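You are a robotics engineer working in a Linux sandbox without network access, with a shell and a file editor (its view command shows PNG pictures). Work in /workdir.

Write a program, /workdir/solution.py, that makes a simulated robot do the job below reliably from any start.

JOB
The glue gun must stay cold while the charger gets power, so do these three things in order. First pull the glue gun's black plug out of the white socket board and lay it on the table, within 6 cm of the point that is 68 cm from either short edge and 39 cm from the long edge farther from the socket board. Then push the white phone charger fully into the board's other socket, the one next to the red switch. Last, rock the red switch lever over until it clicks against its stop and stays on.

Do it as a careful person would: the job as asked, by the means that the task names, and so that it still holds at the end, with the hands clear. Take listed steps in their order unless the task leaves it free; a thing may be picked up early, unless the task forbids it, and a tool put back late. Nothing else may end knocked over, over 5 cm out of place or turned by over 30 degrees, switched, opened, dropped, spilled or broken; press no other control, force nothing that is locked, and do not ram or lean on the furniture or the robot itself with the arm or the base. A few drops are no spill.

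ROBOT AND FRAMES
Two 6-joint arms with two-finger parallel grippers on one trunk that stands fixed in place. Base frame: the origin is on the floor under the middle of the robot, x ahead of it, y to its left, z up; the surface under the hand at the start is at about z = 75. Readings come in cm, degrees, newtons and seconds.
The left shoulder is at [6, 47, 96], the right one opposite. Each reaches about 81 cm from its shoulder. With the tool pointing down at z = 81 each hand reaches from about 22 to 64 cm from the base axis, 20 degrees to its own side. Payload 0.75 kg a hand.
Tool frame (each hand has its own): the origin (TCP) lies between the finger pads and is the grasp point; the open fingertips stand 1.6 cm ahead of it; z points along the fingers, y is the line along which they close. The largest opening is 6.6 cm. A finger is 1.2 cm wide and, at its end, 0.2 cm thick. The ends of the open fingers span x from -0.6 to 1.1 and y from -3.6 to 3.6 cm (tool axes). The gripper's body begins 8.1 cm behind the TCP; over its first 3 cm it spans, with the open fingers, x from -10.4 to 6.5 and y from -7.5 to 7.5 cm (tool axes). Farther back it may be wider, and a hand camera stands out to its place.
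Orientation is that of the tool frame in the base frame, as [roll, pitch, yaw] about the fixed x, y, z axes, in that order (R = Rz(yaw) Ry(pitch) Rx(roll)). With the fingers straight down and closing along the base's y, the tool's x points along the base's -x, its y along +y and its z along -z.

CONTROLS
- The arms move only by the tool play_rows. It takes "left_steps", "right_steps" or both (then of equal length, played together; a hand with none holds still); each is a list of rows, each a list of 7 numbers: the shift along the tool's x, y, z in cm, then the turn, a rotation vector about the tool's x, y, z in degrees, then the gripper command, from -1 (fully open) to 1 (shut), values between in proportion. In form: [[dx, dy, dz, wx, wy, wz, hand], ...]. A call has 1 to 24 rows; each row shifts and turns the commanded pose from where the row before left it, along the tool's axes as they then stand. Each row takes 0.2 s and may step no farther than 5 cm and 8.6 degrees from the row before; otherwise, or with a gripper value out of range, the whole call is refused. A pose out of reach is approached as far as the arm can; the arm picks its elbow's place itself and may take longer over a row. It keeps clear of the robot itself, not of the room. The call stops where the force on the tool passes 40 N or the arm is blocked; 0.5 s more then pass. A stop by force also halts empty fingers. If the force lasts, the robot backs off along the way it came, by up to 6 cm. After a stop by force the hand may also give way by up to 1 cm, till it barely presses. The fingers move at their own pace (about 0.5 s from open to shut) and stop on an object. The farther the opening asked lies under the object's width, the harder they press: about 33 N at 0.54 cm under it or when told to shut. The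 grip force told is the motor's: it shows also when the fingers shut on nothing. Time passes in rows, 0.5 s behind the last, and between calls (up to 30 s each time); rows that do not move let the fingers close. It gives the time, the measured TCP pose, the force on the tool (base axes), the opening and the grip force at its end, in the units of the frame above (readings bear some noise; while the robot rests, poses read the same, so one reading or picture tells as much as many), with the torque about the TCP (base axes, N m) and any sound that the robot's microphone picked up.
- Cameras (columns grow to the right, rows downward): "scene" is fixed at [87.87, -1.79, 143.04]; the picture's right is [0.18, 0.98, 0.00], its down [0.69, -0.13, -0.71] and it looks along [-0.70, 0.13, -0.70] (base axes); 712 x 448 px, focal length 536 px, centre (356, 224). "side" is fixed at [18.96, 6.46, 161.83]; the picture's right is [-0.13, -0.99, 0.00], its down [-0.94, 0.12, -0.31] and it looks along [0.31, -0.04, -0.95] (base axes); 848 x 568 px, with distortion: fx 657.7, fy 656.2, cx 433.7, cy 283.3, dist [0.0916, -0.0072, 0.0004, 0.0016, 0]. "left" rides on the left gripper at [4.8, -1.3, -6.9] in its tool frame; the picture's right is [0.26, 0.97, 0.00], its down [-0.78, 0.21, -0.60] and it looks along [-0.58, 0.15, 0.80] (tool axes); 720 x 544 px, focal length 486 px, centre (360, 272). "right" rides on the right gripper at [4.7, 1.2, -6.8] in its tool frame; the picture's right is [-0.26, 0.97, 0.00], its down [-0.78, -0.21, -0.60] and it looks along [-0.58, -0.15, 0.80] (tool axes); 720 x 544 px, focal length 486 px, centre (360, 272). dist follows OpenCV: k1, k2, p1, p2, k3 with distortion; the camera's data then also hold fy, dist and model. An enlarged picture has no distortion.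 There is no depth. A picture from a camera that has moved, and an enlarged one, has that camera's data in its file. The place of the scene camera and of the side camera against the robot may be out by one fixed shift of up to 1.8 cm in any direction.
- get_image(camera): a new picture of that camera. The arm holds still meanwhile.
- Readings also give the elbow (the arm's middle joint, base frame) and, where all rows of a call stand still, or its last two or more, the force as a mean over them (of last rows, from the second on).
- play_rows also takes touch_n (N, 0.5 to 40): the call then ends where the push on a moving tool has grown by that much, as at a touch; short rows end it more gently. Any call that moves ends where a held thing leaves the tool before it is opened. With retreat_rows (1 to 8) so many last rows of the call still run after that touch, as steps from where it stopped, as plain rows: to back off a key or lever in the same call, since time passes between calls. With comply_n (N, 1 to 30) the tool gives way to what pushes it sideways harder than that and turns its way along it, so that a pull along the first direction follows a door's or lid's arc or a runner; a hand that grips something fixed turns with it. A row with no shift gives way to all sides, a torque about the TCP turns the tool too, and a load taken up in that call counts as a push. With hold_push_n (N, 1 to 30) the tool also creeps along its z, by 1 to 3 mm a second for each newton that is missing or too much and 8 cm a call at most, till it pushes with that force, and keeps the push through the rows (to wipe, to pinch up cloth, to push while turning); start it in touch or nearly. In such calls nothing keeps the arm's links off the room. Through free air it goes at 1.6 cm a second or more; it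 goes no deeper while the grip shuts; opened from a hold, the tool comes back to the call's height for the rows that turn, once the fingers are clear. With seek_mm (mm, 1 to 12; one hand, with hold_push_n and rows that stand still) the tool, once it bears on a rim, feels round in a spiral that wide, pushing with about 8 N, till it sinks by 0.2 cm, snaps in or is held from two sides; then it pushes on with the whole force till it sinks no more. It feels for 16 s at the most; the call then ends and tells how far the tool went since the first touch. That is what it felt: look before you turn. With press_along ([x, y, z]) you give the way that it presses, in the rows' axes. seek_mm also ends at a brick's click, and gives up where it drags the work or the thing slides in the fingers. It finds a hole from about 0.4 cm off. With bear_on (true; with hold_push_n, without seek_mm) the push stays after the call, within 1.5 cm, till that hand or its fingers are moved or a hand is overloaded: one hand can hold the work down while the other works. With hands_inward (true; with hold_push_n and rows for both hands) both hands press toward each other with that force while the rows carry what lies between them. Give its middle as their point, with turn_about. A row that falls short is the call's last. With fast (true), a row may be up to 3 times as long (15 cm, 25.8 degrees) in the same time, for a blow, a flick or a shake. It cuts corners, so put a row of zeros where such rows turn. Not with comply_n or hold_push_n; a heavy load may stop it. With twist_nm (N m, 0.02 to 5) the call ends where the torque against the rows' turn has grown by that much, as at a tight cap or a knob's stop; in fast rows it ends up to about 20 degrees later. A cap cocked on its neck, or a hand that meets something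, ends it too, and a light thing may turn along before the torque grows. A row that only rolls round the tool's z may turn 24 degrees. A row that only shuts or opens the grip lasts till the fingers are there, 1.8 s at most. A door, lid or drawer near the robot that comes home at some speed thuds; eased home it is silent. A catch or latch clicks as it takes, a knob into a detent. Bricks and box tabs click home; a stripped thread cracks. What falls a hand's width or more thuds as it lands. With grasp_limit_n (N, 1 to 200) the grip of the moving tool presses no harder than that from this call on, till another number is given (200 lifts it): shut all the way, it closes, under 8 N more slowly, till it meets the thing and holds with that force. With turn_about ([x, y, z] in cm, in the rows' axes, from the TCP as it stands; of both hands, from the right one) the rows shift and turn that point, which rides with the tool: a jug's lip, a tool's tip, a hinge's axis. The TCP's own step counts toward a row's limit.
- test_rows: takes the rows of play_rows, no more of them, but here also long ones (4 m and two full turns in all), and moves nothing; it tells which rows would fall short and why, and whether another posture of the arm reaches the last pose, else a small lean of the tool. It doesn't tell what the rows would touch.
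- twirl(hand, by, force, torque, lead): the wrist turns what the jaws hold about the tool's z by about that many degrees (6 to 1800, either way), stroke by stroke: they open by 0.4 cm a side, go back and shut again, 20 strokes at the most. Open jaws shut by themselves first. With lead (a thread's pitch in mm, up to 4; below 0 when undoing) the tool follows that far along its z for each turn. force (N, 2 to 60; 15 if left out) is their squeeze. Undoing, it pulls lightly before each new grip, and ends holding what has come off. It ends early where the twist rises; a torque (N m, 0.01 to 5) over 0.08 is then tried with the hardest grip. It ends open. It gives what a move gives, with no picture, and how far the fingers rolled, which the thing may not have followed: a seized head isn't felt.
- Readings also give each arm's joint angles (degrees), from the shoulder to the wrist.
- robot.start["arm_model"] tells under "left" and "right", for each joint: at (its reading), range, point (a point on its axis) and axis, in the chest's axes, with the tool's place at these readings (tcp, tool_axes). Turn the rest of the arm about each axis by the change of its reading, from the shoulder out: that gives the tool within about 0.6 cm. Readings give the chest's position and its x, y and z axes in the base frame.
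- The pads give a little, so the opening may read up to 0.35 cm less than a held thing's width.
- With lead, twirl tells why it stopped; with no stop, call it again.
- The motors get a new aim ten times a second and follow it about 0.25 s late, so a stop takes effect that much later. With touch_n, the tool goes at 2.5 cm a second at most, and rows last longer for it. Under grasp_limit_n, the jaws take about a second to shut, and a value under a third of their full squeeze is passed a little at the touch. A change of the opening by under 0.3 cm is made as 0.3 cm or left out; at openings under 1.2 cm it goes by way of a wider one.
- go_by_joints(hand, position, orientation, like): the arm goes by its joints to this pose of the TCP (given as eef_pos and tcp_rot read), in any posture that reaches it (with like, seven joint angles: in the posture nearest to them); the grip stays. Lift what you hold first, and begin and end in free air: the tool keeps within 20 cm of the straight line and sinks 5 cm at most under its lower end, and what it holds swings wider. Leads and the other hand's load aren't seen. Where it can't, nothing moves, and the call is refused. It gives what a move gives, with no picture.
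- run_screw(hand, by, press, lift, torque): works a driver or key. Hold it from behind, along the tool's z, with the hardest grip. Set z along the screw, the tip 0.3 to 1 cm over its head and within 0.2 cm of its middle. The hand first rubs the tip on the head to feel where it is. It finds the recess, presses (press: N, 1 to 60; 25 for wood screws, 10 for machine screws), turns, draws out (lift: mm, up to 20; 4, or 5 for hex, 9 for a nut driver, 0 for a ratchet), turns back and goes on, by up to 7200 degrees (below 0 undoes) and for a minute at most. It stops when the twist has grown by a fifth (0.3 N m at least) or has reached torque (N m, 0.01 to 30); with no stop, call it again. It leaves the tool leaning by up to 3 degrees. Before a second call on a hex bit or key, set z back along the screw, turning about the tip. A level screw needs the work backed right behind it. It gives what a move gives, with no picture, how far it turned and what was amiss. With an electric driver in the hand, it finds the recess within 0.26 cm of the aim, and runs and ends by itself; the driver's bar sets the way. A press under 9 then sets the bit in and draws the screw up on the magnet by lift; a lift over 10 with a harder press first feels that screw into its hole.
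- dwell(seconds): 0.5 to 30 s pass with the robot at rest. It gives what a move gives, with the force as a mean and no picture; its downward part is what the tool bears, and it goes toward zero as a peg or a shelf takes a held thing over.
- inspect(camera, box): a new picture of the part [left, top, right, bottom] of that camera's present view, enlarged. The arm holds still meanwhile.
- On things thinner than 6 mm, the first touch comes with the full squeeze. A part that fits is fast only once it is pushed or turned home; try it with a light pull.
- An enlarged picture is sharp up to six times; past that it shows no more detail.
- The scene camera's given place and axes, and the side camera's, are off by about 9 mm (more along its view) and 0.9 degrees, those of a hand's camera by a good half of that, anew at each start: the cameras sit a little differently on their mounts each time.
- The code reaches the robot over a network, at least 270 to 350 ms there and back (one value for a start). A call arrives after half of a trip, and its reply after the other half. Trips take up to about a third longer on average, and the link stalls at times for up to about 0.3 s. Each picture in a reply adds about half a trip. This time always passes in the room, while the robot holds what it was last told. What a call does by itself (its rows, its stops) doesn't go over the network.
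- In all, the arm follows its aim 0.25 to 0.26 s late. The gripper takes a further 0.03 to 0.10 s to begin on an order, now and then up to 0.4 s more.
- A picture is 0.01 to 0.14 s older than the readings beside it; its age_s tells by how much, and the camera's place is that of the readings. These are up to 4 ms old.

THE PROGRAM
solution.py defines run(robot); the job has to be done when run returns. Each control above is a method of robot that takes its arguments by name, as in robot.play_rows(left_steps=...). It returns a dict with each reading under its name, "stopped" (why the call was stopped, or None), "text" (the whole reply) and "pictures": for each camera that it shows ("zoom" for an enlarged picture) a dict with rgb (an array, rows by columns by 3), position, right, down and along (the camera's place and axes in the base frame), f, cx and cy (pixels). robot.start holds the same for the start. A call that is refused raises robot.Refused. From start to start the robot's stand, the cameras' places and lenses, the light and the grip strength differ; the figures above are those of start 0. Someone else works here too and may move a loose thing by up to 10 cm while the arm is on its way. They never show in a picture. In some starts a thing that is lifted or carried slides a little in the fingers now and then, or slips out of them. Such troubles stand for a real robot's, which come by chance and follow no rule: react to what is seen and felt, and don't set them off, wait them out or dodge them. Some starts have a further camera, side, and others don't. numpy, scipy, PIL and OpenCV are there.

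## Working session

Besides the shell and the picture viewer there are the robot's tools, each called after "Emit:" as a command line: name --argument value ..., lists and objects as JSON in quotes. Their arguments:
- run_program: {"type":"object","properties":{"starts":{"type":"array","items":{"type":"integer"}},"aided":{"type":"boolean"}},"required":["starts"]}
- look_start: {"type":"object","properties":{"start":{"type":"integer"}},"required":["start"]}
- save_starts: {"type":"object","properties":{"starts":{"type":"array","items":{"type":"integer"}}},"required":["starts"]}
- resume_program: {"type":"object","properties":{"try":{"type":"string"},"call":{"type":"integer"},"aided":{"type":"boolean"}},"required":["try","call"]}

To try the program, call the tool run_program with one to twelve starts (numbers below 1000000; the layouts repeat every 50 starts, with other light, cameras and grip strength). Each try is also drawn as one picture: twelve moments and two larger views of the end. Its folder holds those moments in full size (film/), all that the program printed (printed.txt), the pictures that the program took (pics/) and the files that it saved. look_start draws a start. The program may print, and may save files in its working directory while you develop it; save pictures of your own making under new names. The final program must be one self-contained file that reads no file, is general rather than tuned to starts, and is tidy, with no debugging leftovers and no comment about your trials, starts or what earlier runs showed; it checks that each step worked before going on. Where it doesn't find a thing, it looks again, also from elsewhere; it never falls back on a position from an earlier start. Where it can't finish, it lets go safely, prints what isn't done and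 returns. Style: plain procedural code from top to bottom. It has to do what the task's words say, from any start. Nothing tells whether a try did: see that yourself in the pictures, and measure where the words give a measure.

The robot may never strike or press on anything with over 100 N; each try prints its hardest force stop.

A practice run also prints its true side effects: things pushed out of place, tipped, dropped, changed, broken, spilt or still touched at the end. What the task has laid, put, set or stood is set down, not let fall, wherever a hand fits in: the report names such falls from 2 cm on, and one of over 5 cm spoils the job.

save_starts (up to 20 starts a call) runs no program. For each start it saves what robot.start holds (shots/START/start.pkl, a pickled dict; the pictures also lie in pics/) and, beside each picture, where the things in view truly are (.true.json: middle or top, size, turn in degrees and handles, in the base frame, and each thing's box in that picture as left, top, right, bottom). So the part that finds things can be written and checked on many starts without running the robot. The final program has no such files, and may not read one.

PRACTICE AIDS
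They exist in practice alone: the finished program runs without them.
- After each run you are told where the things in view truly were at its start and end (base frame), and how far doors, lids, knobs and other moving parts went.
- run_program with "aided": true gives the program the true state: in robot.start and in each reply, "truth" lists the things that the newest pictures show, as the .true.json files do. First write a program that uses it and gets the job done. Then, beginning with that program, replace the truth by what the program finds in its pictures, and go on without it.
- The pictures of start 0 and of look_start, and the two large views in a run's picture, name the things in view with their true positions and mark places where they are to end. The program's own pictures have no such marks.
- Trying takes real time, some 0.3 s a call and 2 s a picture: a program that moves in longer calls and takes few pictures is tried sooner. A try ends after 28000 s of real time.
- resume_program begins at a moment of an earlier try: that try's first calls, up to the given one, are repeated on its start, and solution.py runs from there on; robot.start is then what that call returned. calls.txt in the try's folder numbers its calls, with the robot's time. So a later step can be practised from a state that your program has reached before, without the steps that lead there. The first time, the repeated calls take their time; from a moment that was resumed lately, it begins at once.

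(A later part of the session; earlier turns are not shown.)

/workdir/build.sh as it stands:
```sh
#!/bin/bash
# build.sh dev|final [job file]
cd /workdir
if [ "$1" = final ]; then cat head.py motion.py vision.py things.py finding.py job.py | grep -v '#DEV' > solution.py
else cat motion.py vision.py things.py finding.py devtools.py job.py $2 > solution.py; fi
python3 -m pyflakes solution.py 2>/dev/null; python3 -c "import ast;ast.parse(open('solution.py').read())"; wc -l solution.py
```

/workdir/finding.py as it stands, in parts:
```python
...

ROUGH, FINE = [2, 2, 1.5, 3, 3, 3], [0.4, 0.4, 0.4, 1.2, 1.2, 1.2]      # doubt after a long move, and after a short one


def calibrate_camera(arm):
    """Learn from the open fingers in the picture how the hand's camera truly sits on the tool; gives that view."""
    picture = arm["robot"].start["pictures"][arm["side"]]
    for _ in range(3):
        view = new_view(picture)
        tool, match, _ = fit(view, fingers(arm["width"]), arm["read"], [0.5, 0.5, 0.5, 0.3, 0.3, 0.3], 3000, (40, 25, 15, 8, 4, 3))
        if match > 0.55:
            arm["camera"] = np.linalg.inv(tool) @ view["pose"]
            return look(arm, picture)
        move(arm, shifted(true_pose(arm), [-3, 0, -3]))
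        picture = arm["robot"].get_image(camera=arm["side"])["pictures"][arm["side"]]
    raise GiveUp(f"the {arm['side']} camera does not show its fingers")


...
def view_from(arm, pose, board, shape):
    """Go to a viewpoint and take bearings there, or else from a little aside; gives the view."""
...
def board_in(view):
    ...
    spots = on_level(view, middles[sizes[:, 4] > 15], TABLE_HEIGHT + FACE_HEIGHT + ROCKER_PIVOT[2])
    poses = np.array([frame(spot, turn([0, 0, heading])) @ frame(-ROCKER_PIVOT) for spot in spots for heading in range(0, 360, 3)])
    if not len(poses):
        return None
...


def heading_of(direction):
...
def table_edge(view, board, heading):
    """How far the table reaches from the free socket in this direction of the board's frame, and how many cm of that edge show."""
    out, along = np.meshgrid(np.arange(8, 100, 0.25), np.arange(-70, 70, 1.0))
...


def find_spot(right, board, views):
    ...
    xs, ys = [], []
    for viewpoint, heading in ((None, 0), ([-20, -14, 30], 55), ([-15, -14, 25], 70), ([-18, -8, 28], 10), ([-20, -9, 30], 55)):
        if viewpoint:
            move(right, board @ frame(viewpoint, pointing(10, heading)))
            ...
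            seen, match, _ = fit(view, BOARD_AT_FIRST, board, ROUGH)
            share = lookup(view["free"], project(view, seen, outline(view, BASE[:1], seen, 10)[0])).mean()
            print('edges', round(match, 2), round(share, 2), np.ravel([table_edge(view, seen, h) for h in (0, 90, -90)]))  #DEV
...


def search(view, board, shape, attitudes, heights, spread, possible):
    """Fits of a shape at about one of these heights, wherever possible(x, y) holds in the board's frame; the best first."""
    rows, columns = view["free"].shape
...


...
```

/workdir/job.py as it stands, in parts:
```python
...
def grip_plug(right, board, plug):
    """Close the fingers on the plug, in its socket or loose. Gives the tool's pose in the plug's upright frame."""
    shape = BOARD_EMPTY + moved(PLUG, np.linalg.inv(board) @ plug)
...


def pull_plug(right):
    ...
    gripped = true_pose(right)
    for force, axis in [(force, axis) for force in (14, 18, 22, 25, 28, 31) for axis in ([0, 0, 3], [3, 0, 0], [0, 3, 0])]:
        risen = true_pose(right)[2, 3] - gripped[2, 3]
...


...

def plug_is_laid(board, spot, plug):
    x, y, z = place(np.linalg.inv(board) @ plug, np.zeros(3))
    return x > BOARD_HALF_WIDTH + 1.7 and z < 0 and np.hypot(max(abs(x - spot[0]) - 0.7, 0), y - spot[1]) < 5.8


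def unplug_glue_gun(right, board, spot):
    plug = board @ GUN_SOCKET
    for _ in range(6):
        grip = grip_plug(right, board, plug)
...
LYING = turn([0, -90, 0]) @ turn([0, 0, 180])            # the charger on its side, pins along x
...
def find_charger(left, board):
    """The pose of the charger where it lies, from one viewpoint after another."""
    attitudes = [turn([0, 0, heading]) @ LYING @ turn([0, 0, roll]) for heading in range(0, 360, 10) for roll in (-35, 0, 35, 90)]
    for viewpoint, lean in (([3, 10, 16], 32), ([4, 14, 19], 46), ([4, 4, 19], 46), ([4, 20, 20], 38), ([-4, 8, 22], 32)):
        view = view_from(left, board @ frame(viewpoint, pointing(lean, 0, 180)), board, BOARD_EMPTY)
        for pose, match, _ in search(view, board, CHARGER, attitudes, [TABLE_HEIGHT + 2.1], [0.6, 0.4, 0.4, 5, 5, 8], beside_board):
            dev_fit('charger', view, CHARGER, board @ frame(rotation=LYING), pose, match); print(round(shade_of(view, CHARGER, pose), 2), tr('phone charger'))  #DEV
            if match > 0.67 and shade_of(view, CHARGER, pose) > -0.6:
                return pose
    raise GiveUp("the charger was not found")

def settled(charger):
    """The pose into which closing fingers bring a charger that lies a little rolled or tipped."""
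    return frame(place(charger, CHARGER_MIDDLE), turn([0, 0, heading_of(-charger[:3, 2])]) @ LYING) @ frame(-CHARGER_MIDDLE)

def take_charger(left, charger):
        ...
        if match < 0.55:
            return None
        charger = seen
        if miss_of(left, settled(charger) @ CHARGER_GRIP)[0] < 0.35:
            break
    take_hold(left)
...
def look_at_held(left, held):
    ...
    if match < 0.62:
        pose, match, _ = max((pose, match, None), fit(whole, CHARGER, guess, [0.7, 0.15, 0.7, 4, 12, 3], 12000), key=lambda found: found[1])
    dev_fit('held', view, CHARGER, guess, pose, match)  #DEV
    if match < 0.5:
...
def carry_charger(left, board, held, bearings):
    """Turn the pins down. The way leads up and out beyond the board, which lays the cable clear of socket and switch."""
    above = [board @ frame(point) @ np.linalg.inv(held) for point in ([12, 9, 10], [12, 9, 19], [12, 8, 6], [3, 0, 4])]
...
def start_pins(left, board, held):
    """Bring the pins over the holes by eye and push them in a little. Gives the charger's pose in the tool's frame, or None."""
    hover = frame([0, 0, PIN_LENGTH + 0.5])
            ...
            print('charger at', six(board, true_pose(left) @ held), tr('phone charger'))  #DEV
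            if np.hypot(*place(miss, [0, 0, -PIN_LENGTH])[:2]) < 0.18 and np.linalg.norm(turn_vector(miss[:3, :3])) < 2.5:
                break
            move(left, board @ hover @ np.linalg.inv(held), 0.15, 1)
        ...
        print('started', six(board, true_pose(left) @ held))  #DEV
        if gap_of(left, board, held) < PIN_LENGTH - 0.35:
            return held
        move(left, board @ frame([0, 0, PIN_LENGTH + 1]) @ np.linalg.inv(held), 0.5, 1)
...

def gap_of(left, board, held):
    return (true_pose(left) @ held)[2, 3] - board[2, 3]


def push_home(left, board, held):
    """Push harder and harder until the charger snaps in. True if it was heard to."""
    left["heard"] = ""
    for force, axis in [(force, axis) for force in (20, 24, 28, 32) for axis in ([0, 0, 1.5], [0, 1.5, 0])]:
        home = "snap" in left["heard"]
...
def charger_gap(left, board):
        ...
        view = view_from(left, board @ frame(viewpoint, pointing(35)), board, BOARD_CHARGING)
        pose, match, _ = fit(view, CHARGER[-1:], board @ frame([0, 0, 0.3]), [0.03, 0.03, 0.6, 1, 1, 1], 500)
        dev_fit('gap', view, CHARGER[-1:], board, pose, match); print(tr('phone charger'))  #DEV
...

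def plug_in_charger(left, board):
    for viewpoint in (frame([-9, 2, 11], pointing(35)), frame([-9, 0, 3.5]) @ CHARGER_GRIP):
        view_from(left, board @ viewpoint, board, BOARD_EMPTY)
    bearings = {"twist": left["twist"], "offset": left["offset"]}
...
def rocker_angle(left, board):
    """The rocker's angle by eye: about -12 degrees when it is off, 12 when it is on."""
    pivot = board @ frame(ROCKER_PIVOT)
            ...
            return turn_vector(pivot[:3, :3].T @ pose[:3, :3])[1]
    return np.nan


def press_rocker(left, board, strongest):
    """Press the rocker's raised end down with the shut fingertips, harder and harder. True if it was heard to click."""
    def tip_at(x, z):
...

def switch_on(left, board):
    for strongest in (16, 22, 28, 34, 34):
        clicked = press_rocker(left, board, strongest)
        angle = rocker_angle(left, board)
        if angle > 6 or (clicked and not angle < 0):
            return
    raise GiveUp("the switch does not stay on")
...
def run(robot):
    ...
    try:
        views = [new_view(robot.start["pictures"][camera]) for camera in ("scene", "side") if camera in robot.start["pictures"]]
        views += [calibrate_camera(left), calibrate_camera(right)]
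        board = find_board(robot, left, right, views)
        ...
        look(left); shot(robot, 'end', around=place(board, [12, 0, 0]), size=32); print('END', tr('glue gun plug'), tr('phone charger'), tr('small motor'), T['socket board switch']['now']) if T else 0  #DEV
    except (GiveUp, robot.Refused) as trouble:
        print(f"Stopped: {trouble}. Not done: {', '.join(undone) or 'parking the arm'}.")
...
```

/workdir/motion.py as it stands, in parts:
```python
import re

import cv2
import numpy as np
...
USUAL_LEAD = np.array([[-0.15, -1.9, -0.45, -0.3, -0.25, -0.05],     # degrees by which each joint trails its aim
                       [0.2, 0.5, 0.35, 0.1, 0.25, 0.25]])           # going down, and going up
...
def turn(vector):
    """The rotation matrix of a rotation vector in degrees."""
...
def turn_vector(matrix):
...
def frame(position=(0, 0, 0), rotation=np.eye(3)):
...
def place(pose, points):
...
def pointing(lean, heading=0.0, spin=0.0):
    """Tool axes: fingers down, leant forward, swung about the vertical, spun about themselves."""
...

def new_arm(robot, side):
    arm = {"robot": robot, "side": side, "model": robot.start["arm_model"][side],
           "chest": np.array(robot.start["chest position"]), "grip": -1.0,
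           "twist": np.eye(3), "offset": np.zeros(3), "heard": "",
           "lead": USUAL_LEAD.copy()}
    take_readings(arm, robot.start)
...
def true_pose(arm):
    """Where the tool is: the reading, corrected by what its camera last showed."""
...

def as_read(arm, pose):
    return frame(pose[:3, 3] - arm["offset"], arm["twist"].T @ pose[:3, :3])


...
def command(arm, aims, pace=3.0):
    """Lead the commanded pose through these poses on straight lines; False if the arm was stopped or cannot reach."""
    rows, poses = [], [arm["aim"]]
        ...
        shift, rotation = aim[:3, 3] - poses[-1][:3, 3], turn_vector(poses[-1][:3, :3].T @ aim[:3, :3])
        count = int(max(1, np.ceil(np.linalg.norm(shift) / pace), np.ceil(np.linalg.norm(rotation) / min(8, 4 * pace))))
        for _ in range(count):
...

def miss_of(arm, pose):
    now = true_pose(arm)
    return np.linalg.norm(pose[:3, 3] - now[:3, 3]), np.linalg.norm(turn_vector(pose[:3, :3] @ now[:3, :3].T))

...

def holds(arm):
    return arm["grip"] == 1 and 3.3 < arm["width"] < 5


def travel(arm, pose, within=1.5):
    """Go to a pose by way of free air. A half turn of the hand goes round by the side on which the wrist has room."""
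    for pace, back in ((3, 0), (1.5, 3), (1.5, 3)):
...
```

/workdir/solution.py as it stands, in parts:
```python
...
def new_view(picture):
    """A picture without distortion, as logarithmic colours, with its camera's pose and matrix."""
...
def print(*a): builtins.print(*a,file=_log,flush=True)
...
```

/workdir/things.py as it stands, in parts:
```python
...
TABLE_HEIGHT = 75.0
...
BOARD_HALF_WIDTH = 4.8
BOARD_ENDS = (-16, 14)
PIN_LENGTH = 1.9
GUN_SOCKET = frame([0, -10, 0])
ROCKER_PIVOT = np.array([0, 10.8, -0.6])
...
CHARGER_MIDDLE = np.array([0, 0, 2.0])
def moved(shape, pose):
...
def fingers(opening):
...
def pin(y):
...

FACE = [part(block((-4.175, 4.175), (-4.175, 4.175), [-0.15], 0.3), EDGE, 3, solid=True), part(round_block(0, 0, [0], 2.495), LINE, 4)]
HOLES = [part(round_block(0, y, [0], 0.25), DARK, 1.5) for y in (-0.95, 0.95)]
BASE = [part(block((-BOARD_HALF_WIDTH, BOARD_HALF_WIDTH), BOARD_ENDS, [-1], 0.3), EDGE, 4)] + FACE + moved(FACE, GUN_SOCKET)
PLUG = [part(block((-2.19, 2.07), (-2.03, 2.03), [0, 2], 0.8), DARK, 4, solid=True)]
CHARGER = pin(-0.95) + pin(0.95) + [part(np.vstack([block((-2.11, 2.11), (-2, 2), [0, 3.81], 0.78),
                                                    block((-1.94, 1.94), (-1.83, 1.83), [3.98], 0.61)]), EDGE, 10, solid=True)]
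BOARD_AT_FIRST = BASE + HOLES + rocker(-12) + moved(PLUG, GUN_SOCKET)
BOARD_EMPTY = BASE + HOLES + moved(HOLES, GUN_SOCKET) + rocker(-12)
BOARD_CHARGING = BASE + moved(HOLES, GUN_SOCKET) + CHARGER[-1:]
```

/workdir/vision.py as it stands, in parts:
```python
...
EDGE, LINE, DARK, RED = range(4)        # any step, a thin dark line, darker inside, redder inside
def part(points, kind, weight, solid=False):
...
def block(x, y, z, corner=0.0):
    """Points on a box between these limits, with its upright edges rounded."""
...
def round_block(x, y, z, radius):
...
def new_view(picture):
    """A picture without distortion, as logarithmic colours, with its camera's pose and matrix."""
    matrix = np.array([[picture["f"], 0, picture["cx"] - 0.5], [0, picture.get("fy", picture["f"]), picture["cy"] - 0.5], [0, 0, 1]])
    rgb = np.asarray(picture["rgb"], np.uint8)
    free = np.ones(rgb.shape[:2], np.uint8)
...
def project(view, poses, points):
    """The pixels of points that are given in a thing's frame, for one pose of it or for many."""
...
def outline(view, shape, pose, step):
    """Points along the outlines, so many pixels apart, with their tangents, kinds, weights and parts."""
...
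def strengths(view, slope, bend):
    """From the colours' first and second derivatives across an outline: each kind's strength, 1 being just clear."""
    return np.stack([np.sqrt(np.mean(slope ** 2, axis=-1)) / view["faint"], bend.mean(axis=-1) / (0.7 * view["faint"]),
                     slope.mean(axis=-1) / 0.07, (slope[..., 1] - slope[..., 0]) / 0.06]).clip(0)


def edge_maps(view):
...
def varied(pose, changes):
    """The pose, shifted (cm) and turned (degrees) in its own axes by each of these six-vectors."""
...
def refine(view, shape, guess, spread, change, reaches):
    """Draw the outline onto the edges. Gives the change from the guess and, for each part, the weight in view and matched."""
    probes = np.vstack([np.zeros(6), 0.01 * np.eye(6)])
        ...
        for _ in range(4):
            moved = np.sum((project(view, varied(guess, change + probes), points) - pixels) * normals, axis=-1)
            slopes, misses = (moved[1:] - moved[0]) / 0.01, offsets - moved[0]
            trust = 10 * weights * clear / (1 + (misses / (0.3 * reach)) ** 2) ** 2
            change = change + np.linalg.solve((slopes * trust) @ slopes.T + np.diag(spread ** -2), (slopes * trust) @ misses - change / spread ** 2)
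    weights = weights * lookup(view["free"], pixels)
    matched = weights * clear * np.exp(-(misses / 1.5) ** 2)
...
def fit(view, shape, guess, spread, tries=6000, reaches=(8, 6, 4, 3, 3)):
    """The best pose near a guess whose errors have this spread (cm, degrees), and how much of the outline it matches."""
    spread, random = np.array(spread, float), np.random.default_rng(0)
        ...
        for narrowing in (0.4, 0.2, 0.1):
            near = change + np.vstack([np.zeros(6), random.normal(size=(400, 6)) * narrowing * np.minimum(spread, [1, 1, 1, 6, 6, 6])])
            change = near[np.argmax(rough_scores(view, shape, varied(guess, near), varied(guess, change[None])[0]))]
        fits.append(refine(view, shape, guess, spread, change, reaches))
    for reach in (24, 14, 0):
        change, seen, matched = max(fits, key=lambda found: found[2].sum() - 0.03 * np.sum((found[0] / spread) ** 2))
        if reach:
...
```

```bash
cd /workdir && mkdir -p bak && cp motion.py vision.py things.py finding.py job.py bak/ && cat > head.py <<'E'
"""Unplug the glue gun, plug in the phone charger and switch the socket board on.

The right hand pulls the plug and lays it down; the left hand plugs in the charger and presses the switch.
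Things are found by fitting their outlines to the pictures. The joints are soft and their readings are off,
so each hand takes its bearings from the board with its own camera before it touches anything. Every step is
checked by eye and done again if it has not worked.

Lengths are in cm, angles in degrees and forces in N. A pose is a 4 x 4 matrix.
"""
E
python3 - <<'E'
def edit(fn,pairs):
    s=open(fn).read()
    for a,b in pairs:
        assert s.count(a)==1,(fn,a,s.count(a))
        s=s.replace(a,b)
    open(fn,'w').write(s)

edit('motion.py',[
("import re\n","import re\nfrom itertools import product\n"),
('''def new_arm(robot, side):
''','''def new_arm(robot, side):
    """An arm's state. Twist and offset lead from the tool's pose as it is read to its true pose."""
'''),
('''           "twist": np.eye(3), "offset": np.zeros(3), "heard": "",
           "lead": USUAL_LEAD.copy()}''','''           "twist": np.eye(3), "offset": np.zeros(3), "heard": "", "lead": USUAL_LEAD.copy()}'''),
('''def as_read(arm, pose):
''','''def as_read(arm, pose):
    """What the readings will say when the tool truly is at this pose."""
'''),
('''def miss_of(arm, pose):
''','''def miss_of(arm, pose):
    """The distance and the angle from the tool to a pose."""
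'''),
('''def holds(arm):
''','''def holds(arm):
    """Whether the fingers are shut on something as wide as the plug or the charger."""
'''),
('''    """Lead the commanded pose through these poses on straight lines; False if the arm was stopped or cannot reach."""''',
 '''    """Lead the aim through these poses on straight lines; False if the arm was stopped or cannot reach."""'''),
('''        count = int(max(1, np.ceil(np.linalg.norm(shift) / pace), np.ceil(np.linalg.norm(rotation) / min(8, 4 * pace))))''',
 '''        count = max(1, int(np.ceil(max(np.linalg.norm(shift) / pace, np.linalg.norm(rotation) / min(8, 4 * pace)))))'''),
('''    """Go to a pose by way of free air. A half turn of the hand goes round by the side on which the wrist has room."""''',
 '''    """Go to a pose by way of free air. A half turn of the hand goes round the side on which the wrist has room."""'''),
])

edit('vision.py',[
('''    matrix = np.array([[picture["f"], 0, picture["cx"] - 0.5], [0, picture.get("fy", picture["f"]), picture["cy"] - 0.5], [0, 0, 1]])''',
 '''    matrix = np.array([[picture["f"], 0, picture["cx"] - 0.5],
                       [0, picture.get("fy", picture["f"]), picture["cy"] - 0.5], [0, 0, 1]])'''),
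('''    """From the colours' first and second derivatives across an outline: each kind's strength, 1 being just clear."""
    return np.stack([np.sqrt(np.mean(slope ** 2, axis=-1)) / view["faint"], bend.mean(axis=-1) / (0.7 * view["faint"]),
                     slope.mean(axis=-1) / 0.07, (slope[..., 1] - slope[..., 0]) / 0.06]).clip(0)''',
 '''    """From the colours' first and second derivatives across an outline: each kind's strength, 1 being just clear."""
    return np.stack([np.sqrt(np.mean(slope ** 2, axis=-1)) / view["faint"],
                     bend.mean(axis=-1) / (0.7 * view["faint"]),
                     slope.mean(axis=-1) / 0.07,
                     (slope[..., 1] - slope[..., 0]) / 0.06]).clip(0)'''),
('''    """Draw the outline onto the edges. Gives the change from the guess and, for each part, the weight in view and matched."""''',
 '''    """Draw the outline onto the edges. Gives the change from the guess, and each part's weight in view and matched."""'''),
('''            moved = np.sum((project(view, varied(guess, change + probes), points) - pixels) * normals, axis=-1)
            slopes, misses = (moved[1:] - moved[0]) / 0.01, offsets - moved[0]
            trust = 10 * weights * clear / (1 + (misses / (0.3 * reach)) ** 2) ** 2
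            change = change + np.linalg.solve((slopes * trust) @ slopes.T + np.diag(spread ** -2), (slopes * trust) @ misses - change / spread ** 2)
''','''            shifts = np.sum((project(view, varied(guess, change + probes), points) - pixels) * normals, axis=-1)
            slopes, misses = (shifts[1:] - shifts[0]) / 0.01, offsets - shifts[0]
            trusted = slopes * (10 * weights * clear / (1 + (misses / (0.3 * reach)) ** 2) ** 2)
            change = change + np.linalg.solve(trusted @ slopes.T + np.diag(spread ** -2),
                                              trusted @ misses - change / spread ** 2)
'''),
('''    """The best pose near a guess whose errors have this spread (cm, degrees), and how much of the outline it matches."""''',
 '''    """The best pose near a guess whose errors have this spread, and the share of its outline and parts that match."""'''),
('''            near = change + np.vstack([np.zeros(6), random.normal(size=(400, 6)) * narrowing * np.minimum(spread, [1, 1, 1, 6, 6, 6])])
''','''            steps = random.normal(size=(400, 6)) * narrowing * np.minimum(spread, [1, 1, 1, 6, 6, 6])
            near = change + np.vstack([np.zeros(6), steps])
'''),
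('''        change, seen, matched = max(fits, key=lambda found: found[2].sum() - 0.03 * np.sum((found[0] / spread) ** 2))''',
 '''        change, seen, matched = max(fits, key=lambda found: found[2].sum() - 0.03 * np.sum((found[0] / spread) ** 2))'''),
])

edit('things.py',[
('''FACE = [part(block((-4.175, 4.175), (-4.175, 4.175), [-0.15], 0.3), EDGE, 3, solid=True), part(round_block(0, 0, [0], 2.495), LINE, 4)]''',
 '''FACE = [part(block((-4.175, 4.175), (-4.175, 4.175), [-0.15], 0.3), EDGE, 3, solid=True),
        part(round_block(0, 0, [0], 2.495), LINE, 4)]'''),
('''BASE = [part(block((-BOARD_HALF_WIDTH, BOARD_HALF_WIDTH), BOARD_ENDS, [-1], 0.3), EDGE, 4)] + FACE + moved(FACE, GUN_SOCKET)''',
 '''BOARD_TOP = [part(block((-BOARD_HALF_WIDTH, BOARD_HALF_WIDTH), BOARD_ENDS, [-1], 0.3), EDGE, 4)]
BASE = BOARD_TOP + FACE + moved(FACE, GUN_SOCKET)'''),
('''CHARGER = pin(-0.95) + pin(0.95) + [part(np.vstack([block((-2.11, 2.11), (-2, 2), [0, 3.81], 0.78),
                                                    block((-1.94, 1.94), (-1.83, 1.83), [3.98], 0.61)]), EDGE, 10, solid=True)]''',
 '''CHARGER_BODY = [part(np.vstack([block((-2.11, 2.11), (-2, 2), [0, 3.81], 0.78),
                                block((-1.94, 1.94), (-1.83, 1.83), [3.98], 0.61)]), EDGE, 10, solid=True)]
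CHARGER = pin(-0.95) + pin(0.95) + CHARGER_BODY'''),
("moved(HOLES, GUN_SOCKET) + CHARGER[-1:]","moved(HOLES, GUN_SOCKET) + CHARGER_BODY"),
])

edit('finding.py',[
('''ROUGH, FINE = [2, 2, 1.5, 3, 3, 3], [0.4, 0.4, 0.4, 1.2, 1.2, 1.2]      # doubt after a long move, and after a short one
''','''ROUGH = [2, 2, 1.5, 3, 3, 3]                             # the doubt in the tool's pose after a long move
FINE = [0.4, 0.4, 0.4, 1.2, 1.2, 1.2]                    # and after a short one
'''),
('''        tool, match, _ = fit(view, fingers(arm["width"]), arm["read"], [0.5, 0.5, 0.5, 0.3, 0.3, 0.3], 3000, (40, 25, 15, 8, 4, 3))''',
 '''        tool, match, _ = fit(view, fingers(arm["width"]), arm["read"], [0.5, 0.5, 0.5, 0.3, 0.3, 0.3],
                             tries=3000, reaches=(40, 25, 15, 8, 4, 3))'''),
('''    poses = np.array([frame(spot, turn([0, 0, heading])) @ frame(-ROCKER_PIVOT) for spot in spots for heading in range(0, 360, 3)])''',
 '''    poses = np.array([frame(spot, turn([0, 0, heading])) @ frame(-ROCKER_PIVOT)
                      for spot, heading in product(spots, range(0, 360, 3))])'''),
('''    """How far the table reaches from the free socket in this direction of the board's frame, and how many cm of that edge show."""''',
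 '''    """How far the table reaches from the free socket at this heading, and how many cm of that edge show."""'''),
('''    for viewpoint, heading in ((None, 0), ([-20, -14, 30], 55), ([-15, -14, 25], 70), ([-18, -8, 28], 10), ([-20, -9, 30], 55)):''',
 '''    for viewpoint, heading in ((None, 0), ([-20, -14, 30], 55), ([-15, -14, 25], 70), ([-18, -8, 28], 10),
                               ([-20, -9, 30], 55)):'''),
("outline(view, BASE[:1], seen, 10)","outline(view, BOARD_TOP, seen, 10)"),
('''    """Fits of a shape at about one of these heights, wherever possible(x, y) holds in the board's frame; the best first."""''',
 '''    """Fits of a shape at about these heights, wherever possible(x, y) holds in the board's frame; the best first."""'''),
])

edit('job.py',[
('''    for force, axis in [(force, axis) for force in (14, 18, 22, 25, 28, 31) for axis in ([0, 0, 3], [3, 0, 0], [0, 3, 0])]:''',
 '''    for force, axis in product((14, 18, 22, 25, 28, 31), ([0, 0, 3], [3, 0, 0], [0, 3, 0])):'''),
('''    """Close the fingers on the plug, in its socket or loose. Gives the tool's pose in the plug's upright frame."""''',
 '''    """Close the fingers on the plug, in its socket or loose. Gives the tool's pose in the upright plug's frame."""'''),
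('''def plug_is_laid(board, spot, plug):
''','''def plug_is_laid(board, spot, plug):
    """Whether the plug is off the board, down on the table and near enough to its spot."""
'''),
('''def unplug_glue_gun(right, board, spot):
''','''def unplug_glue_gun(right, board, spot):
    """Pull the plug and lay it down. If it slips or ends too far off, take it again from where it is seen."""
'''),
('''    attitudes = [turn([0, 0, heading]) @ LYING @ turn([0, 0, roll]) for heading in range(0, 360, 10) for roll in (-35, 0, 35, 90)]
    for viewpoint, lean in (([3, 10, 16], 32), ([4, 14, 19], 46), ([4, 4, 19], 46), ([4, 20, 20], 38), ([-4, 8, 22], 32)):
        view = view_from(left, board @ frame(viewpoint, pointing(lean, 0, 180)), board, BOARD_EMPTY)
        for pose, match, _ in search(view, board, CHARGER, attitudes, [TABLE_HEIGHT + 2.1], [0.6, 0.4, 0.4, 5, 5, 8], beside_board):
''','''    attitudes = [turn([0, 0, heading]) @ LYING @ turn([0, 0, roll])
                 for heading, roll in product(range(0, 360, 10), (-35, 0, 35, 90))]
    heights = [TABLE_HEIGHT + 2.1]
    for viewpoint, lean in (([3, 10, 16], 32), ([4, 14, 19], 46), ([4, 4, 19], 46), ([4, 20, 20], 38),
                            ([-4, 8, 22], 32)):
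        view = view_from(left, board @ frame(viewpoint, pointing(lean, 0, 180)), board, BOARD_EMPTY)
        for pose, match, _ in search(view, board, CHARGER, attitudes, heights, [0.6, 0.4, 0.4, 5, 5, 8], beside_board):
'''),
('''    return frame(place(charger, CHARGER_MIDDLE), turn([0, 0, heading_of(-charger[:3, 2])]) @ LYING) @ frame(-CHARGER_MIDDLE)''',
 '''    attitude = turn([0, 0, heading_of(-charger[:3, 2])]) @ LYING
    return frame(place(charger, CHARGER_MIDDLE), attitude) @ frame(-CHARGER_MIDDLE)'''),
('''        pose, match, _ = max((pose, match, None), fit(whole, CHARGER, guess, [0.7, 0.15, 0.7, 4, 12, 3], 12000), key=lambda found: found[1])
''','''        slid, slid_match, _ = fit(whole, CHARGER, guess, [0.7, 0.15, 0.7, 4, 12, 3], 12000)
        if slid_match > match:
            pose, match = slid, slid_match
'''),
('''    """Turn the pins down. The way leads up and out beyond the board, which lays the cable clear of socket and switch."""''',
 '''    """Turn the pins down. The way leads up and out beyond the board, to lay the cable clear of socket and switch."""'''),
('''    """Bring the pins over the holes by eye and push them in a little. Gives the charger's pose in the tool's frame, or None."""''',
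 '''    """Steer the pins into the holes by eye. Gives the charger's pose in the tool's frame, or None if it is lost."""'''),
('''            if np.hypot(*place(miss, [0, 0, -PIN_LENGTH])[:2]) < 0.18 and np.linalg.norm(turn_vector(miss[:3, :3])) < 2.5:
''','''            aside = np.linalg.norm(place(miss, [0, 0, -PIN_LENGTH])[:2])
            if aside < 0.18 and np.linalg.norm(turn_vector(miss[:3, :3])) < 2.5:
'''),
('''        if gap_of(left, board, held) < PIN_LENGTH - 0.35:
''','''        if (true_pose(left) @ held)[2, 3] - board[2, 3] < PIN_LENGTH - 0.35:
'''),
('''def gap_of(left, board, held):
    return (true_pose(left) @ held)[2, 3] - board[2, 3]


''',''),
('''    for force, axis in [(force, axis) for force in (20, 24, 28, 32) for axis in ([0, 0, 1.5], [0, 1.5, 0])]:''',
 '''    for force, axis in product((20, 24, 28, 32), ([0, 0, 1.5], [0, 1.5, 0])):'''),
("fit(view, CHARGER[-1:], board @ frame([0, 0, 0.3])","fit(view, CHARGER_BODY, board @ frame([0, 0, 0.3])"),
('''def plug_in_charger(left, board):
''','''def plug_in_charger(left, board):
    """Fetch the charger and push it home. If it slips, fetch it again; if it stands proud, push it again."""
'''),
('''    """The rocker's angle by eye: about -12 degrees when it is off, 12 when it is on."""''',
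 '''    """The rocker's angle by eye: about -12 degrees when it is off, 12 when it is on; None if it does not show."""'''),
("    return np.nan\n\n\ndef press_rocker","    return None\n\n\ndef press_rocker"),
('''    """Press the rocker's raised end down with the shut fingertips, harder and harder. True if it was heard to click."""''',
 '''    """Press the rocker's raised end with the shut fingertips, harder and harder. True if it was heard to click."""'''),
('''def switch_on(left, board):
''','''def switch_on(left, board):
    """Press until the rocker, with the fingers off it, is seen to be on, or has clicked and is not seen to be off."""
'''),
('''        if angle > 6 or (clicked and not angle < 0):
''','''        if clicked if angle is None else angle > (0 if clicked else 6):
'''),
("    except (GiveUp, robot.Refused) as trouble:","    except (GiveUp, robot.Refused, ValueError) as trouble:"),
])
E
python3 - <<'E'
s=open('/workdir/job.py').read()
a='''        if clicked if angle is None else angle > (0 if clicked else 6):
            return
'''
b='''        seen_on, seen_off = angle is not None and angle > 6, angle is not None and angle < 0
        if seen_on or (clicked and not seen_off):
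            return
'''
assert a in s
open('/workdir/job.py','w').write(s.replace(a,b))
E
./build.sh final; awk 'length>120{print FILENAME": "FNR": "length}' solution.py; grep -n "DEV\|print(" solution.py; python3 -c "import pyflakes" 2>&1 | tail -1
```

```text
970 solution.py
solution.py: 952: 128
255:        print(f"The {arm['side']} arm stays where it is: {refusal}")
966:        print("Done: the glue gun is unplugged, the charger is in and the switch is on.")
968:        print(f"Stopped: {trouble}. Not done: {', '.join(undone) or 'parking the arm'}.")
ModuleNotFoundError: No module named 'pyflakes'
```

```bash
cd /workdir && python3 - <<'E'
s=open('job.py').read()
a='''        views = [new_view(robot.start["pictures"][camera]) for camera in ("scene", "side") if camera in robot.start["pictures"]]
'''
b='''        views = [new_view(picture) for camera, picture in robot.start["pictures"].items() if camera in ("scene", "side")]
'''
b='''        pictures = robot.start["pictures"]
        views = [new_view(pictures[camera]) for camera in ("scene", "side") if camera in pictures]
'''
assert a in s
open('job.py','w').write(s.replace(a,b))
E
./build.sh final; python3 - <<'E'
import ast,builtins,symtable
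src=open('/workdir/solution.py').read(); t=ast.parse(src)
top=set()
for n in t.body:
    if isinstance(n,(ast.FunctionDef,ast.ClassDef)): top.add(n.name)
    elif isinstance(n,(ast.Import,ast.ImportFrom)): top|={a.asname or a.name for a in n.names}
    elif isinstance(n,ast.Assign):
        for x in n.targets: top|={y.id for y in ast.walk(x) if isinstance(y,ast.Name)}
used={n.id for n in ast.walk(t) if isinstance(n,ast.Name) and isinstance(n.ctx,ast.Load)}
print('unused top-level:',top-used)
def walk(s):
    for y in s.get_symbols():
        if s.get_type()=='function' and y.is_global() and y.get_name() not in top and not hasattr(builtins,y.get_name()): print('undefined',s.get_name(),y.get_name())
        if s.get_type()=='function' and y.is_local() and y.get_name() in top: print('shadows',s.get_name(),y.get_name())
    for c in s.get_children(): walk(c)
walk(symtable.symtable(src,'s','exec'))
for f in [n for n in ast.walk(t) if isinstance(n,ast.FunctionDef)]:
    st={n.id for n in ast.walk(f) if isinstance(n,ast.Name) and isinstance(n.ctx,ast.Store)}|{a.arg for a in f.args.args}
    ld={n.id for n in ast.walk(f) if isinstance(n,ast.Name) and isinstance(n.ctx,ast.Load)}
    if st-ld-{'_'}: print('unused local',f.name,st-ld-{'_'})
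import importlib.util
sp=importlib.util.spec_from_file_location('s','/workdir/solution.py');m=importlib.util.module_from_spec(sp);sp.loader.exec_module(m);print('imports fine')
E
grep -n "open(\|truth\|pickle\|imwrite" solution.py; sed -n '/the glue gun.s plug$/,$p' solution.py
```

```text
971 solution.py
unused top-level: {'run'}
shadows refine reaches
shadows fit reaches
unused local find_spot {'found'}
imports fine
# ---------------------------------------------------------------- the glue gun's plug

PLUG_GRIP = frame([-0.5, 0, 1.9], pointing(35))          # the tool in the plug's frame
ARCH = 14                                                # how high the plug is carried


def grip_plug(right, board, plug):
    """Close the fingers on the plug, in its socket or loose. Gives the tool's pose in the upright plug's frame."""
    shape = BOARD_EMPTY + moved(PLUG, np.linalg.inv(board) @ plug)
    heading = (heading_of(board[:3, :3].T @ plug[:3, 0]) + 45) % 90 - 45
    upright = frame(place(plug, PLUG_MIDDLE) - PLUG_MIDDLE, board[:3, :3] @ turn([0, 0, heading]))
    view_from(right, upright @ frame([-8, 2, 6]) @ PLUG_GRIP, board, shape)
    for back, within in (([-3, 0, 3], 0.3), ([0, 0, 0], 0.15), ([0, 0, 0], 0.15)):
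        move(right, upright @ frame(back) @ PLUG_GRIP, within, 1.5)
        take_bearings(right, look(right), board, shape, FINE)
        if miss_of(right, upright @ PLUG_GRIP)[0] < 0.25:
            break
    take_hold(right)
    return np.linalg.inv(upright) @ true_pose(right)


def pull_plug(right):
    """Pull upward, harder and harder and rocking a little. True once the pins are free and the plug is still held."""
    gripped = true_pose(right)
    for force, axis in product((14, 18, 22, 25, 28, 31), ([0, 0, 3], [3, 0, 0], [0, 3, 0])):
        risen = true_pose(right)[2, 3] - gripped[2, 3]
        if risen > PIN_LENGTH + 0.4 or not holds(right):
            return holds(right)
        work_along(right, shifted(gripped, risen * UP), force, axis)
    relax(right)
    return False


def lay_plug(right, board, spot, grip):
    """Stand the plug on the table; True if it was held all the way.

    Its stiff cord pushes back, so it goes on the spot's side that faces the board. It goes there in a
    high arch, which makes the cord bend upward instead of sweeping over the table.
    """
    down = board @ frame([max(spot[0] - 2, BOARD_HALF_WIDTH + 3.4), spot[1], spot[2] + PIN_LENGTH]) @ grip
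    above = shifted(down, ARCH * UP)
    move(right, above, 1.5, 2, via=[frame([*true_pose(right)[:2, 3], above[2, 3]], above[:3, :3])])
    if holds(right):
        move(right, shifted(down, 0.8 * UP), 0.4, 1.5)
    if holds(right):
        command(right, [pressing(right, shifted(down, -0.2 * UP), -6 * UP)], 0.5)
    return holds(right)


def near_gun_socket(x, y):
    return np.hypot(x - 4, y - GUN_SOCKET[1, 3]) < 14


def find_plug(right, board):
    """The plug's pose, in its socket, on the board or on the table, from one viewpoint after another."""
    attitudes = [board[:3, :3] @ turn([0, 0, heading]) for heading in range(-45, 45, 10)]
    heights = TABLE_HEIGHT + np.array([PIN_LENGTH, FACE_HEIGHT + PIN_LENGTH])
    for viewpoint in ([-4, -10, 14], [-8, -8, 14], [-5, -16, 15], [-8, -3, 12], [-12, -12, 20]):
        view = view_from(right, board @ frame(viewpoint, pointing(10)), board, BOARD_EMPTY)
        in_socket = fit(view, PLUG, board @ GUN_SOCKET, [0.1, 0.1, 0.6, 2, 2, 2], 500)
        loose = search(view, board, PLUG, attitudes, heights, [0.6, 0.6, 1, 10, 10, 6], near_gun_socket)
        for pose, match, _ in [in_socket] + loose:
            if match > 0.5 and shade_of(view, PLUG, pose) < -0.6:
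                return pose
    raise GiveUp("the glue gun's plug was not found")


def plug_is_laid(board, spot, plug):
    """Whether the plug is off the board, down on the table and near enough to its spot."""
    x, y, z = place(np.linalg.inv(board) @ plug, np.zeros(3))
    return x > BOARD_HALF_WIDTH + 1.7 and z < 0 and np.hypot(max(abs(x - spot[0]) - 0.7, 0), y - spot[1]) < 5.8


def unplug_glue_gun(right, board, spot):
    """Pull the plug and lay it down. If it slips or ends too far off, take it again from where it is seen."""
    plug = board @ GUN_SOCKET
    for _ in range(6):
        grip = grip_plug(right, board, plug)
        set_down = pull_plug(right) and lay_plug(right, board, spot, grip)
        let_go(right)
        plug = find_plug(right, board)
        if set_down and plug_is_laid(board, spot, plug):
            return
    raise GiveUp("the glue gun's plug does not lie at its place")


# ---------------------------------------------------------------- the charger

LYING = turn([0, -90, 0]) @ turn([0, 0, 180])            # the charger on its side, pins along x
CHARGER_GRIP = frame([-1.1, 0, 1.95], pointing(58))      # the tool in the charger's frame


def beside_board(x, y):
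    return (np.hypot(x, y) < 35) & ((np.abs(x) > BOARD_HALF_WIDTH) | (y > BOARD_ENDS[1]))


def find_charger(left, board):
    """The pose of the charger where it lies, from one viewpoint after another."""
    attitudes = [turn([0, 0, heading]) @ LYING @ turn([0, 0, roll])
                 for heading, roll in product(range(0, 360, 10), (-35, 0, 35, 90))]
    heights = [TABLE_HEIGHT + 2.1]
    for viewpoint, lean in (([3, 10, 16], 32), ([4, 14, 19], 46), ([4, 4, 19], 46), ([4, 20, 20], 38),
                            ([-4, 8, 22], 32)):
        view = view_from(left, board @ frame(viewpoint, pointing(lean, 0, 180)), board, BOARD_EMPTY)
        for pose, match, _ in search(view, board, CHARGER, attitudes, heights, [0.6, 0.4, 0.4, 5, 5, 8], beside_board):
            if match > 0.67 and shade_of(view, CHARGER, pose) > -0.6:
                return pose
    raise GiveUp("the charger was not found")


def settled(charger):
    """The pose into which closing fingers bring a charger that lies a little rolled or tipped."""
    attitude = turn([0, 0, heading_of(-charger[:3, 2])]) @ LYING
    return frame(place(charger, CHARGER_MIDDLE), attitude) @ frame(-CHARGER_MIDDLE)


def take_charger(left, charger):
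    """Grip the lying charger, looking again on the way in. Gives its pose in the tool's frame, or None."""
    if abs(charger[2, 1]) > 0.9 or not reaches(left, settled(charger) @ CHARGER_GRIP):
        raise GiveUp("the charger lies so that the left hand cannot take it")
    for back, within in ((6, 0.4), (0, 0.25), (0, 0.25)):
        move(left, settled(charger) @ CHARGER_GRIP @ frame([0, 0, -back]), within, 1.5)
        view = look(left)
        seen, match, _ = fit(view, CHARGER, charger, [0.5, 0.5, 0.5, 2, 2, 2])
        if match < 0.55:
            return None
        charger = seen
        if miss_of(left, settled(charger) @ CHARGER_GRIP)[0] < 0.35:
            break
    take_hold(left)
    held = np.linalg.inv(true_pose(left)) @ settled(charger)
    if holds(left):
        move(left, shifted(true_pose(left), 5 * UP), 1, 1.5)
    return look_at_held(left, held)[0] if holds(left) else None


def look_at_held(left, held):
    """The charger's pose in the tool's frame as the camera shows it now, and the view with the charger masked."""
    view = look(left)
    whole = dict(view, free=np.ones_like(view["free"]))
    guess = true_pose(left) @ held
    pose, match, _ = fit(whole, CHARGER, guess, [0.2, 0.1, 0.2, 2, 3, 2], 1500)
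    if match < 0.62:
        slid, slid_match, _ = fit(whole, CHARGER, guess, [0.7, 0.15, 0.7, 4, 12, 3], 12000)
        if slid_match > match:
            pose, match = slid, slid_match
    if match < 0.5:
        pose = guess
    view["free"] &= 1 - cover(view, CHARGER, pose, 3)
    return np.linalg.inv(true_pose(left)) @ pose, view


def carry_charger(left, board, held, bearings):
    """Turn the pins down. The way leads up and out beyond the board, to lay the cable clear of socket and switch."""
    above = [board @ frame(point) @ np.linalg.inv(held) for point in ([12, 9, 10], [12, 9, 19], [12, 8, 6], [3, 0, 4])]
    travel(left, above[0], 3)
    left.update(bearings)
    for pose in above[1:]:
        if holds(left):
            move(left, pose, 1.5)


def start_pins(left, board, held):
    """Steer the pins into the holes by eye. Gives the charger's pose in the tool's frame, or None if it is lost."""
    hover = frame([0, 0, PIN_LENGTH + 0.5])
    for _ in range(4):
        move(left, board @ frame([-3.5, 0, PIN_LENGTH + 1]) @ np.linalg.inv(held), 0.4, 1)
        for doubt in ([0.8, 0.8, 0.6, 2, 2, 2], FINE, FINE, FINE, FINE):
            if not holds(left):
                return None
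            held, view = look_at_held(left, held)
            take_bearings(left, view, board, BOARD_EMPTY, doubt)
            miss = np.linalg.inv(board @ hover) @ true_pose(left) @ held
            aside = np.linalg.norm(place(miss, [0, 0, -PIN_LENGTH])[:2])
            if aside < 0.18 and np.linalg.norm(turn_vector(miss[:3, :3])) < 2.5:
                break
            move(left, board @ hover @ np.linalg.inv(held), 0.15, 1)
        for height, force in ((PIN_LENGTH, 3), (1.5, 8), (1.0, 14)):
            command(left, [pressing(left, board @ frame([0, 0, height]) @ np.linalg.inv(held), -force * UP)], 0.3)
        if (true_pose(left) @ held)[2, 3] - board[2, 3] < PIN_LENGTH - 0.35:
            return held
        move(left, board @ frame([0, 0, PIN_LENGTH + 1]) @ np.linalg.inv(held), 0.5, 1)
    raise GiveUp("the charger's pins do not find the holes")


def push_home(left, board, held):
    """Push harder and harder until the charger snaps in. True if it was heard to."""
    left["heard"] = ""
    for force, axis in product((20, 24, 28, 32), ([0, 0, 1.5], [0, 1.5, 0])):
        home = "snap" in left["heard"]
        work_along(left, board @ np.linalg.inv(held), -force, [0, 0, 0] if home else axis)
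        if home or not holds(left):
            break
    relax(left)
    return "snap" in left["heard"]


def charger_gap(left, board):
    """How far the charger's body stands off the socket's face, or None if it is not in the socket."""
    for viewpoint in ([-7, 2, 8], [-8, 5, 10], [-8, -2, 10]):
        view = view_from(left, board @ frame(viewpoint, pointing(35)), board, BOARD_CHARGING)
        pose, match, _ = fit(view, CHARGER_BODY, board @ frame([0, 0, 0.3]), [0.03, 0.03, 0.6, 1, 1, 1], 500)
        if match > 0.5:
            return pose[2, 3] - board[2, 3]
    return None


def plug_in_charger(left, board):
    """Fetch the charger and push it home. If it slips, fetch it again; if it stands proud, push it again."""
    for viewpoint in (frame([-9, 2, 11], pointing(35)), frame([-9, 0, 3.5]) @ CHARGER_GRIP):
        view_from(left, board @ viewpoint, board, BOARD_EMPTY)
    bearings = {"twist": left["twist"], "offset": left["offset"]}
    gap = None
    for _ in range(7):
        if gap is None:
            held = take_charger(left, find_charger(left, board))
            if held is not None:
                carry_charger(left, board, held, bearings)
                held = start_pins(left, board, held) if holds(left) else None
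        else:
            left.update(bearings)
            grip = board @ frame([0, 0, gap + 0.4]) @ CHARGER_GRIP
            move(left, grip, 0.2, 1.5, via=[grip @ frame([0, 0, -6])])
            set_grip(left, 0)
            held = np.linalg.inv(true_pose(left)) @ board @ frame([0, 0, gap])
        if held is None:
            let_go(left)
            continue
        bearings = {"twist": left["twist"], "offset": left["offset"]}
        snapped = push_home(left, board, held)
        let_go(left)
        gap = charger_gap(left, board)
        if gap is not None and gap < (0.3 if snapped else 0.1):
            return
    raise GiveUp("the charger is not fully in its socket")


# ---------------------------------------------------------------- the switch

FINGERTIP = frame([0.69, 0, 1.6])                        # the lower corner of the shut fingers, in the tool's frame


def rocker_angle(left, board):
    """The rocker's angle by eye: about -12 degrees when it is off, 12 when it is on; None if it does not show."""
    pivot = board @ frame(ROCKER_PIVOT)
    shape = moved(rocker(0), frame(-ROCKER_PIVOT))
    for viewpoint in ([-8, 4, 8], [-8, 7, 9], [-9, 1, 10]):
        view = view_from(left, board @ frame(viewpoint, pointing(28)), board, BOARD_CHARGING)
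        pose, match, _ = fit(view, shape, pivot, [0.06, 0.06, 0.06, 0.3, 12, 0.3], 300)
        if match > 0.35:
            return turn_vector(pivot[:3, :3].T @ pose[:3, :3])[1]
    return None


def press_rocker(left, board, strongest):
    """Press the rocker's raised end with the shut fingertips, harder and harder. True if it was heard to click."""
    def tip_at(x, z):
        return board @ frame(ROCKER_PIVOT + [x, 0, z], pointing(30)) @ np.linalg.inv(FINGERTIP)

    view_from(left, tip_at(-8, 7), board, BOARD_CHARGING + rocker(-12))
    set_grip(left, 0)
    left["heard"] = ""
    for x, z, within in ((-1.5, 3, 0.3), (0.8, 1.4, 0.15), (0.8, 1.4, 0.15)):
        move(left, tip_at(x, z), within, 1.5)
        take_bearings(left, look(left), board, BOARD_CHARGING + rocker(-12), [0.3, 0.3, 0.2, 1, 1, 1])
        if miss_of(left, tip_at(0.8, 1.4))[0] < 0.25:
            break
    for force in (2, *range(10, strongest + 1, 6)):
        command(left, [pressing(left, tip_at(0.9, 0.4), -force * UP)], 0.4)
        if "click" in left["heard"] or left["stopped"]:
            break
    move(left, tip_at(-3, 6), 1.5, 1.5, via=[tip_at(0.8, 3)])
    set_grip(left, FULLY_OPEN)
    return "click" in left["heard"]


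def switch_on(left, board):
    """Press until the rocker, with the fingers off it, is seen to be on, or has clicked and is not seen to be off."""
    for strongest in (16, 22, 28, 34, 34):
        clicked = press_rocker(left, board, strongest)
        angle = rocker_angle(left, board)
        seen_on, seen_off = angle is not None and angle > 6, angle is not None and angle < 0
        if seen_on or (clicked and not seen_off):
            return
    raise GiveUp("the switch does not stay on")


# ---------------------------------------------------------------- the job

def run(robot):
    left, right = new_arm(robot, "left"), new_arm(robot, "right")
    undone = ["laying the glue gun's plug on the table", "plugging in the charger", "switching the board on"]
    try:
        pictures = robot.start["pictures"]
        views = [new_view(pictures[camera]) for camera in ("scene", "side") if camera in pictures]
        views += [calibrate_camera(left), calibrate_camera(right)]
        board = find_board(robot, left, right, views)
        park(left)
        spot = find_spot(right, board, views)
        views.clear()
        unplug_glue_gun(right, board, spot)
        undone.pop(0)
        park(right)
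        plug_in_charger(left, board)
        undone.pop(0)
        switch_on(left, board)
        undone.pop(0)
        park(left)
        print("Done: the glue gun is unplugged, the charger is in and the switch is on.")
    except (GiveUp, robot.Refused, ValueError) as trouble:
        print(f"Stopped: {trouble}. Not done: {', '.join(undone) or 'parking the arm'}.")
        for arm in (left, right):
            withdraw(arm)
```

```bash
cd /workdir && cat > t21.py <<'E'
import re,glob,numpy as np
np.set_printoptions(precision=2,suppress=True,linewidth=170)
num=lambda s:[float(x) for x in re.findall(r'-?\d+\.?\d*(?:e-?\d+)?',s)]
R=[]
for d in sorted(glob.glob('runs/02[1235]_*')):
    try: L=open(d+'/log.txt').read().split('\n')
    except: continue
    b=[l for l in L if re.match(r'^\[\s*\d\d\.',l)]
    e=[l for l in L if l.startswith('END')]
    if not b or not e: continue
    spot=num(b[0])[3:5]; P=[num(l) for l in L if ' plug [' in l][-1]; E=num(e[0])
    sy=E[6]
    R.append([*spot,P[1],P[2],P[2]-spot[1],E[0]-46.5,E[1]-sy,np.hypot(E[0]-58.5,E[1]-sy+10)])
    print(d,np.array(R[-1]))
R=np.array(R);print('spot x,y | est x,y | est dy | true x,y | true dist');print(R.mean(0),R.std(0),R.min(0),R.max(0),sep='\n')
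E
python3 t21.py
```

```text
runs/021_start10 [ 12.5  -10.25   7.39 -10.54  -0.29   7.4  -10.6    4.64]
runs/021_start11 [ 12.5  -10.5    7.36 -10.68  -0.18   7.4  -10.7    4.65]
runs/021_start12 [11.5  -9.    7.39 -8.89  0.11  7.4  -8.9   4.73]
runs/021_start15 [ 11.75 -11.     7.52 -11.39  -0.39   7.4  -11.4    4.81]
runs/021_start25 [ 12.25 -10.25   7.42 -10.71  -0.46   7.4  -10.8    4.67]
runs/021_start9 [ 12.5  -10.5    7.41 -10.82  -0.32   7.4  -10.9    4.69]
runs/022_start4 [ 12.   -10.5    7.4  -10.71  -0.21   7.4  -10.8    4.67]
runs/022_start6 [ 11.75 -10.75   7.36 -11.06  -0.31   7.4  -11.1    4.73]
runs/022_start7 [ 11.5  -10.75   7.44 -10.91  -0.16   7.4  -11.     4.71]
runs/023_start13 [ 11.75 -10.25   7.53 -10.18   0.07   7.4  -10.2    4.6 ]
runs/023_start16 [11.   -8.    7.4  -8.62 -0.62  7.3  -8.7   4.88]
runs/023_start21 [11.75 -8.75  7.43 -9.05 -0.3   7.3  -9.1   4.79]
runs/023_start22 [ 11.75 -10.75   7.42 -10.96  -0.21   7.3  -11.     4.81]
runs/023_start23 [ 12.5  -10.25   7.42 -10.46  -0.21   7.4  -10.5    4.63]
runs/023_start3 [11.25 -8.75  7.39 -8.59  0.16  7.3  -8.6   4.9 ]
runs/023_start5 [ 11.   -10.     7.36 -10.04  -0.04   7.4  -10.2    4.6 ]
runs/025_start36 [12.25 -9.    7.37 -9.49 -0.49  7.4  -9.5   4.63]
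runs/025_start37 [ 11.5  -10.75   7.41 -10.63   0.12   7.4  -10.7    4.65]
runs/025_start38 [ 11.5  -11.     7.41 -10.84   0.16   7.4  -10.9    4.69]
runs/025_start39 [11.5  -8.25  7.46 -7.84  0.41  7.3  -7.9   5.15]
runs/025_start40 [12.   -9.25  7.34 -9.46 -0.21  7.4  -9.5   4.63]
runs/025_start41 [ 12.5  -10.5    7.42 -10.81  -0.31   7.4  -10.9    4.69]
runs/025_start42 [ 12.   -10.75   7.48 -10.88  -0.13   7.4  -11.     4.71]
runs/025_start43 [ 11.5  -10.25   7.33 -10.33  -0.08   7.4  -10.4    4.62]
spot x,y | est x,y | est dy | true x,y | true dist
[ 11.83 -10.     7.41 -10.16  -0.16   7.38 -10.22   4.72]
[0.46 0.89 0.05 0.93 0.24 0.04 0.94 0.12]
[ 11.   -11.     7.33 -11.39  -0.62   7.3  -11.4    4.6 ]
[12.5  -8.    7.53 -7.84  0.41  7.4  -7.9   5.15]
```

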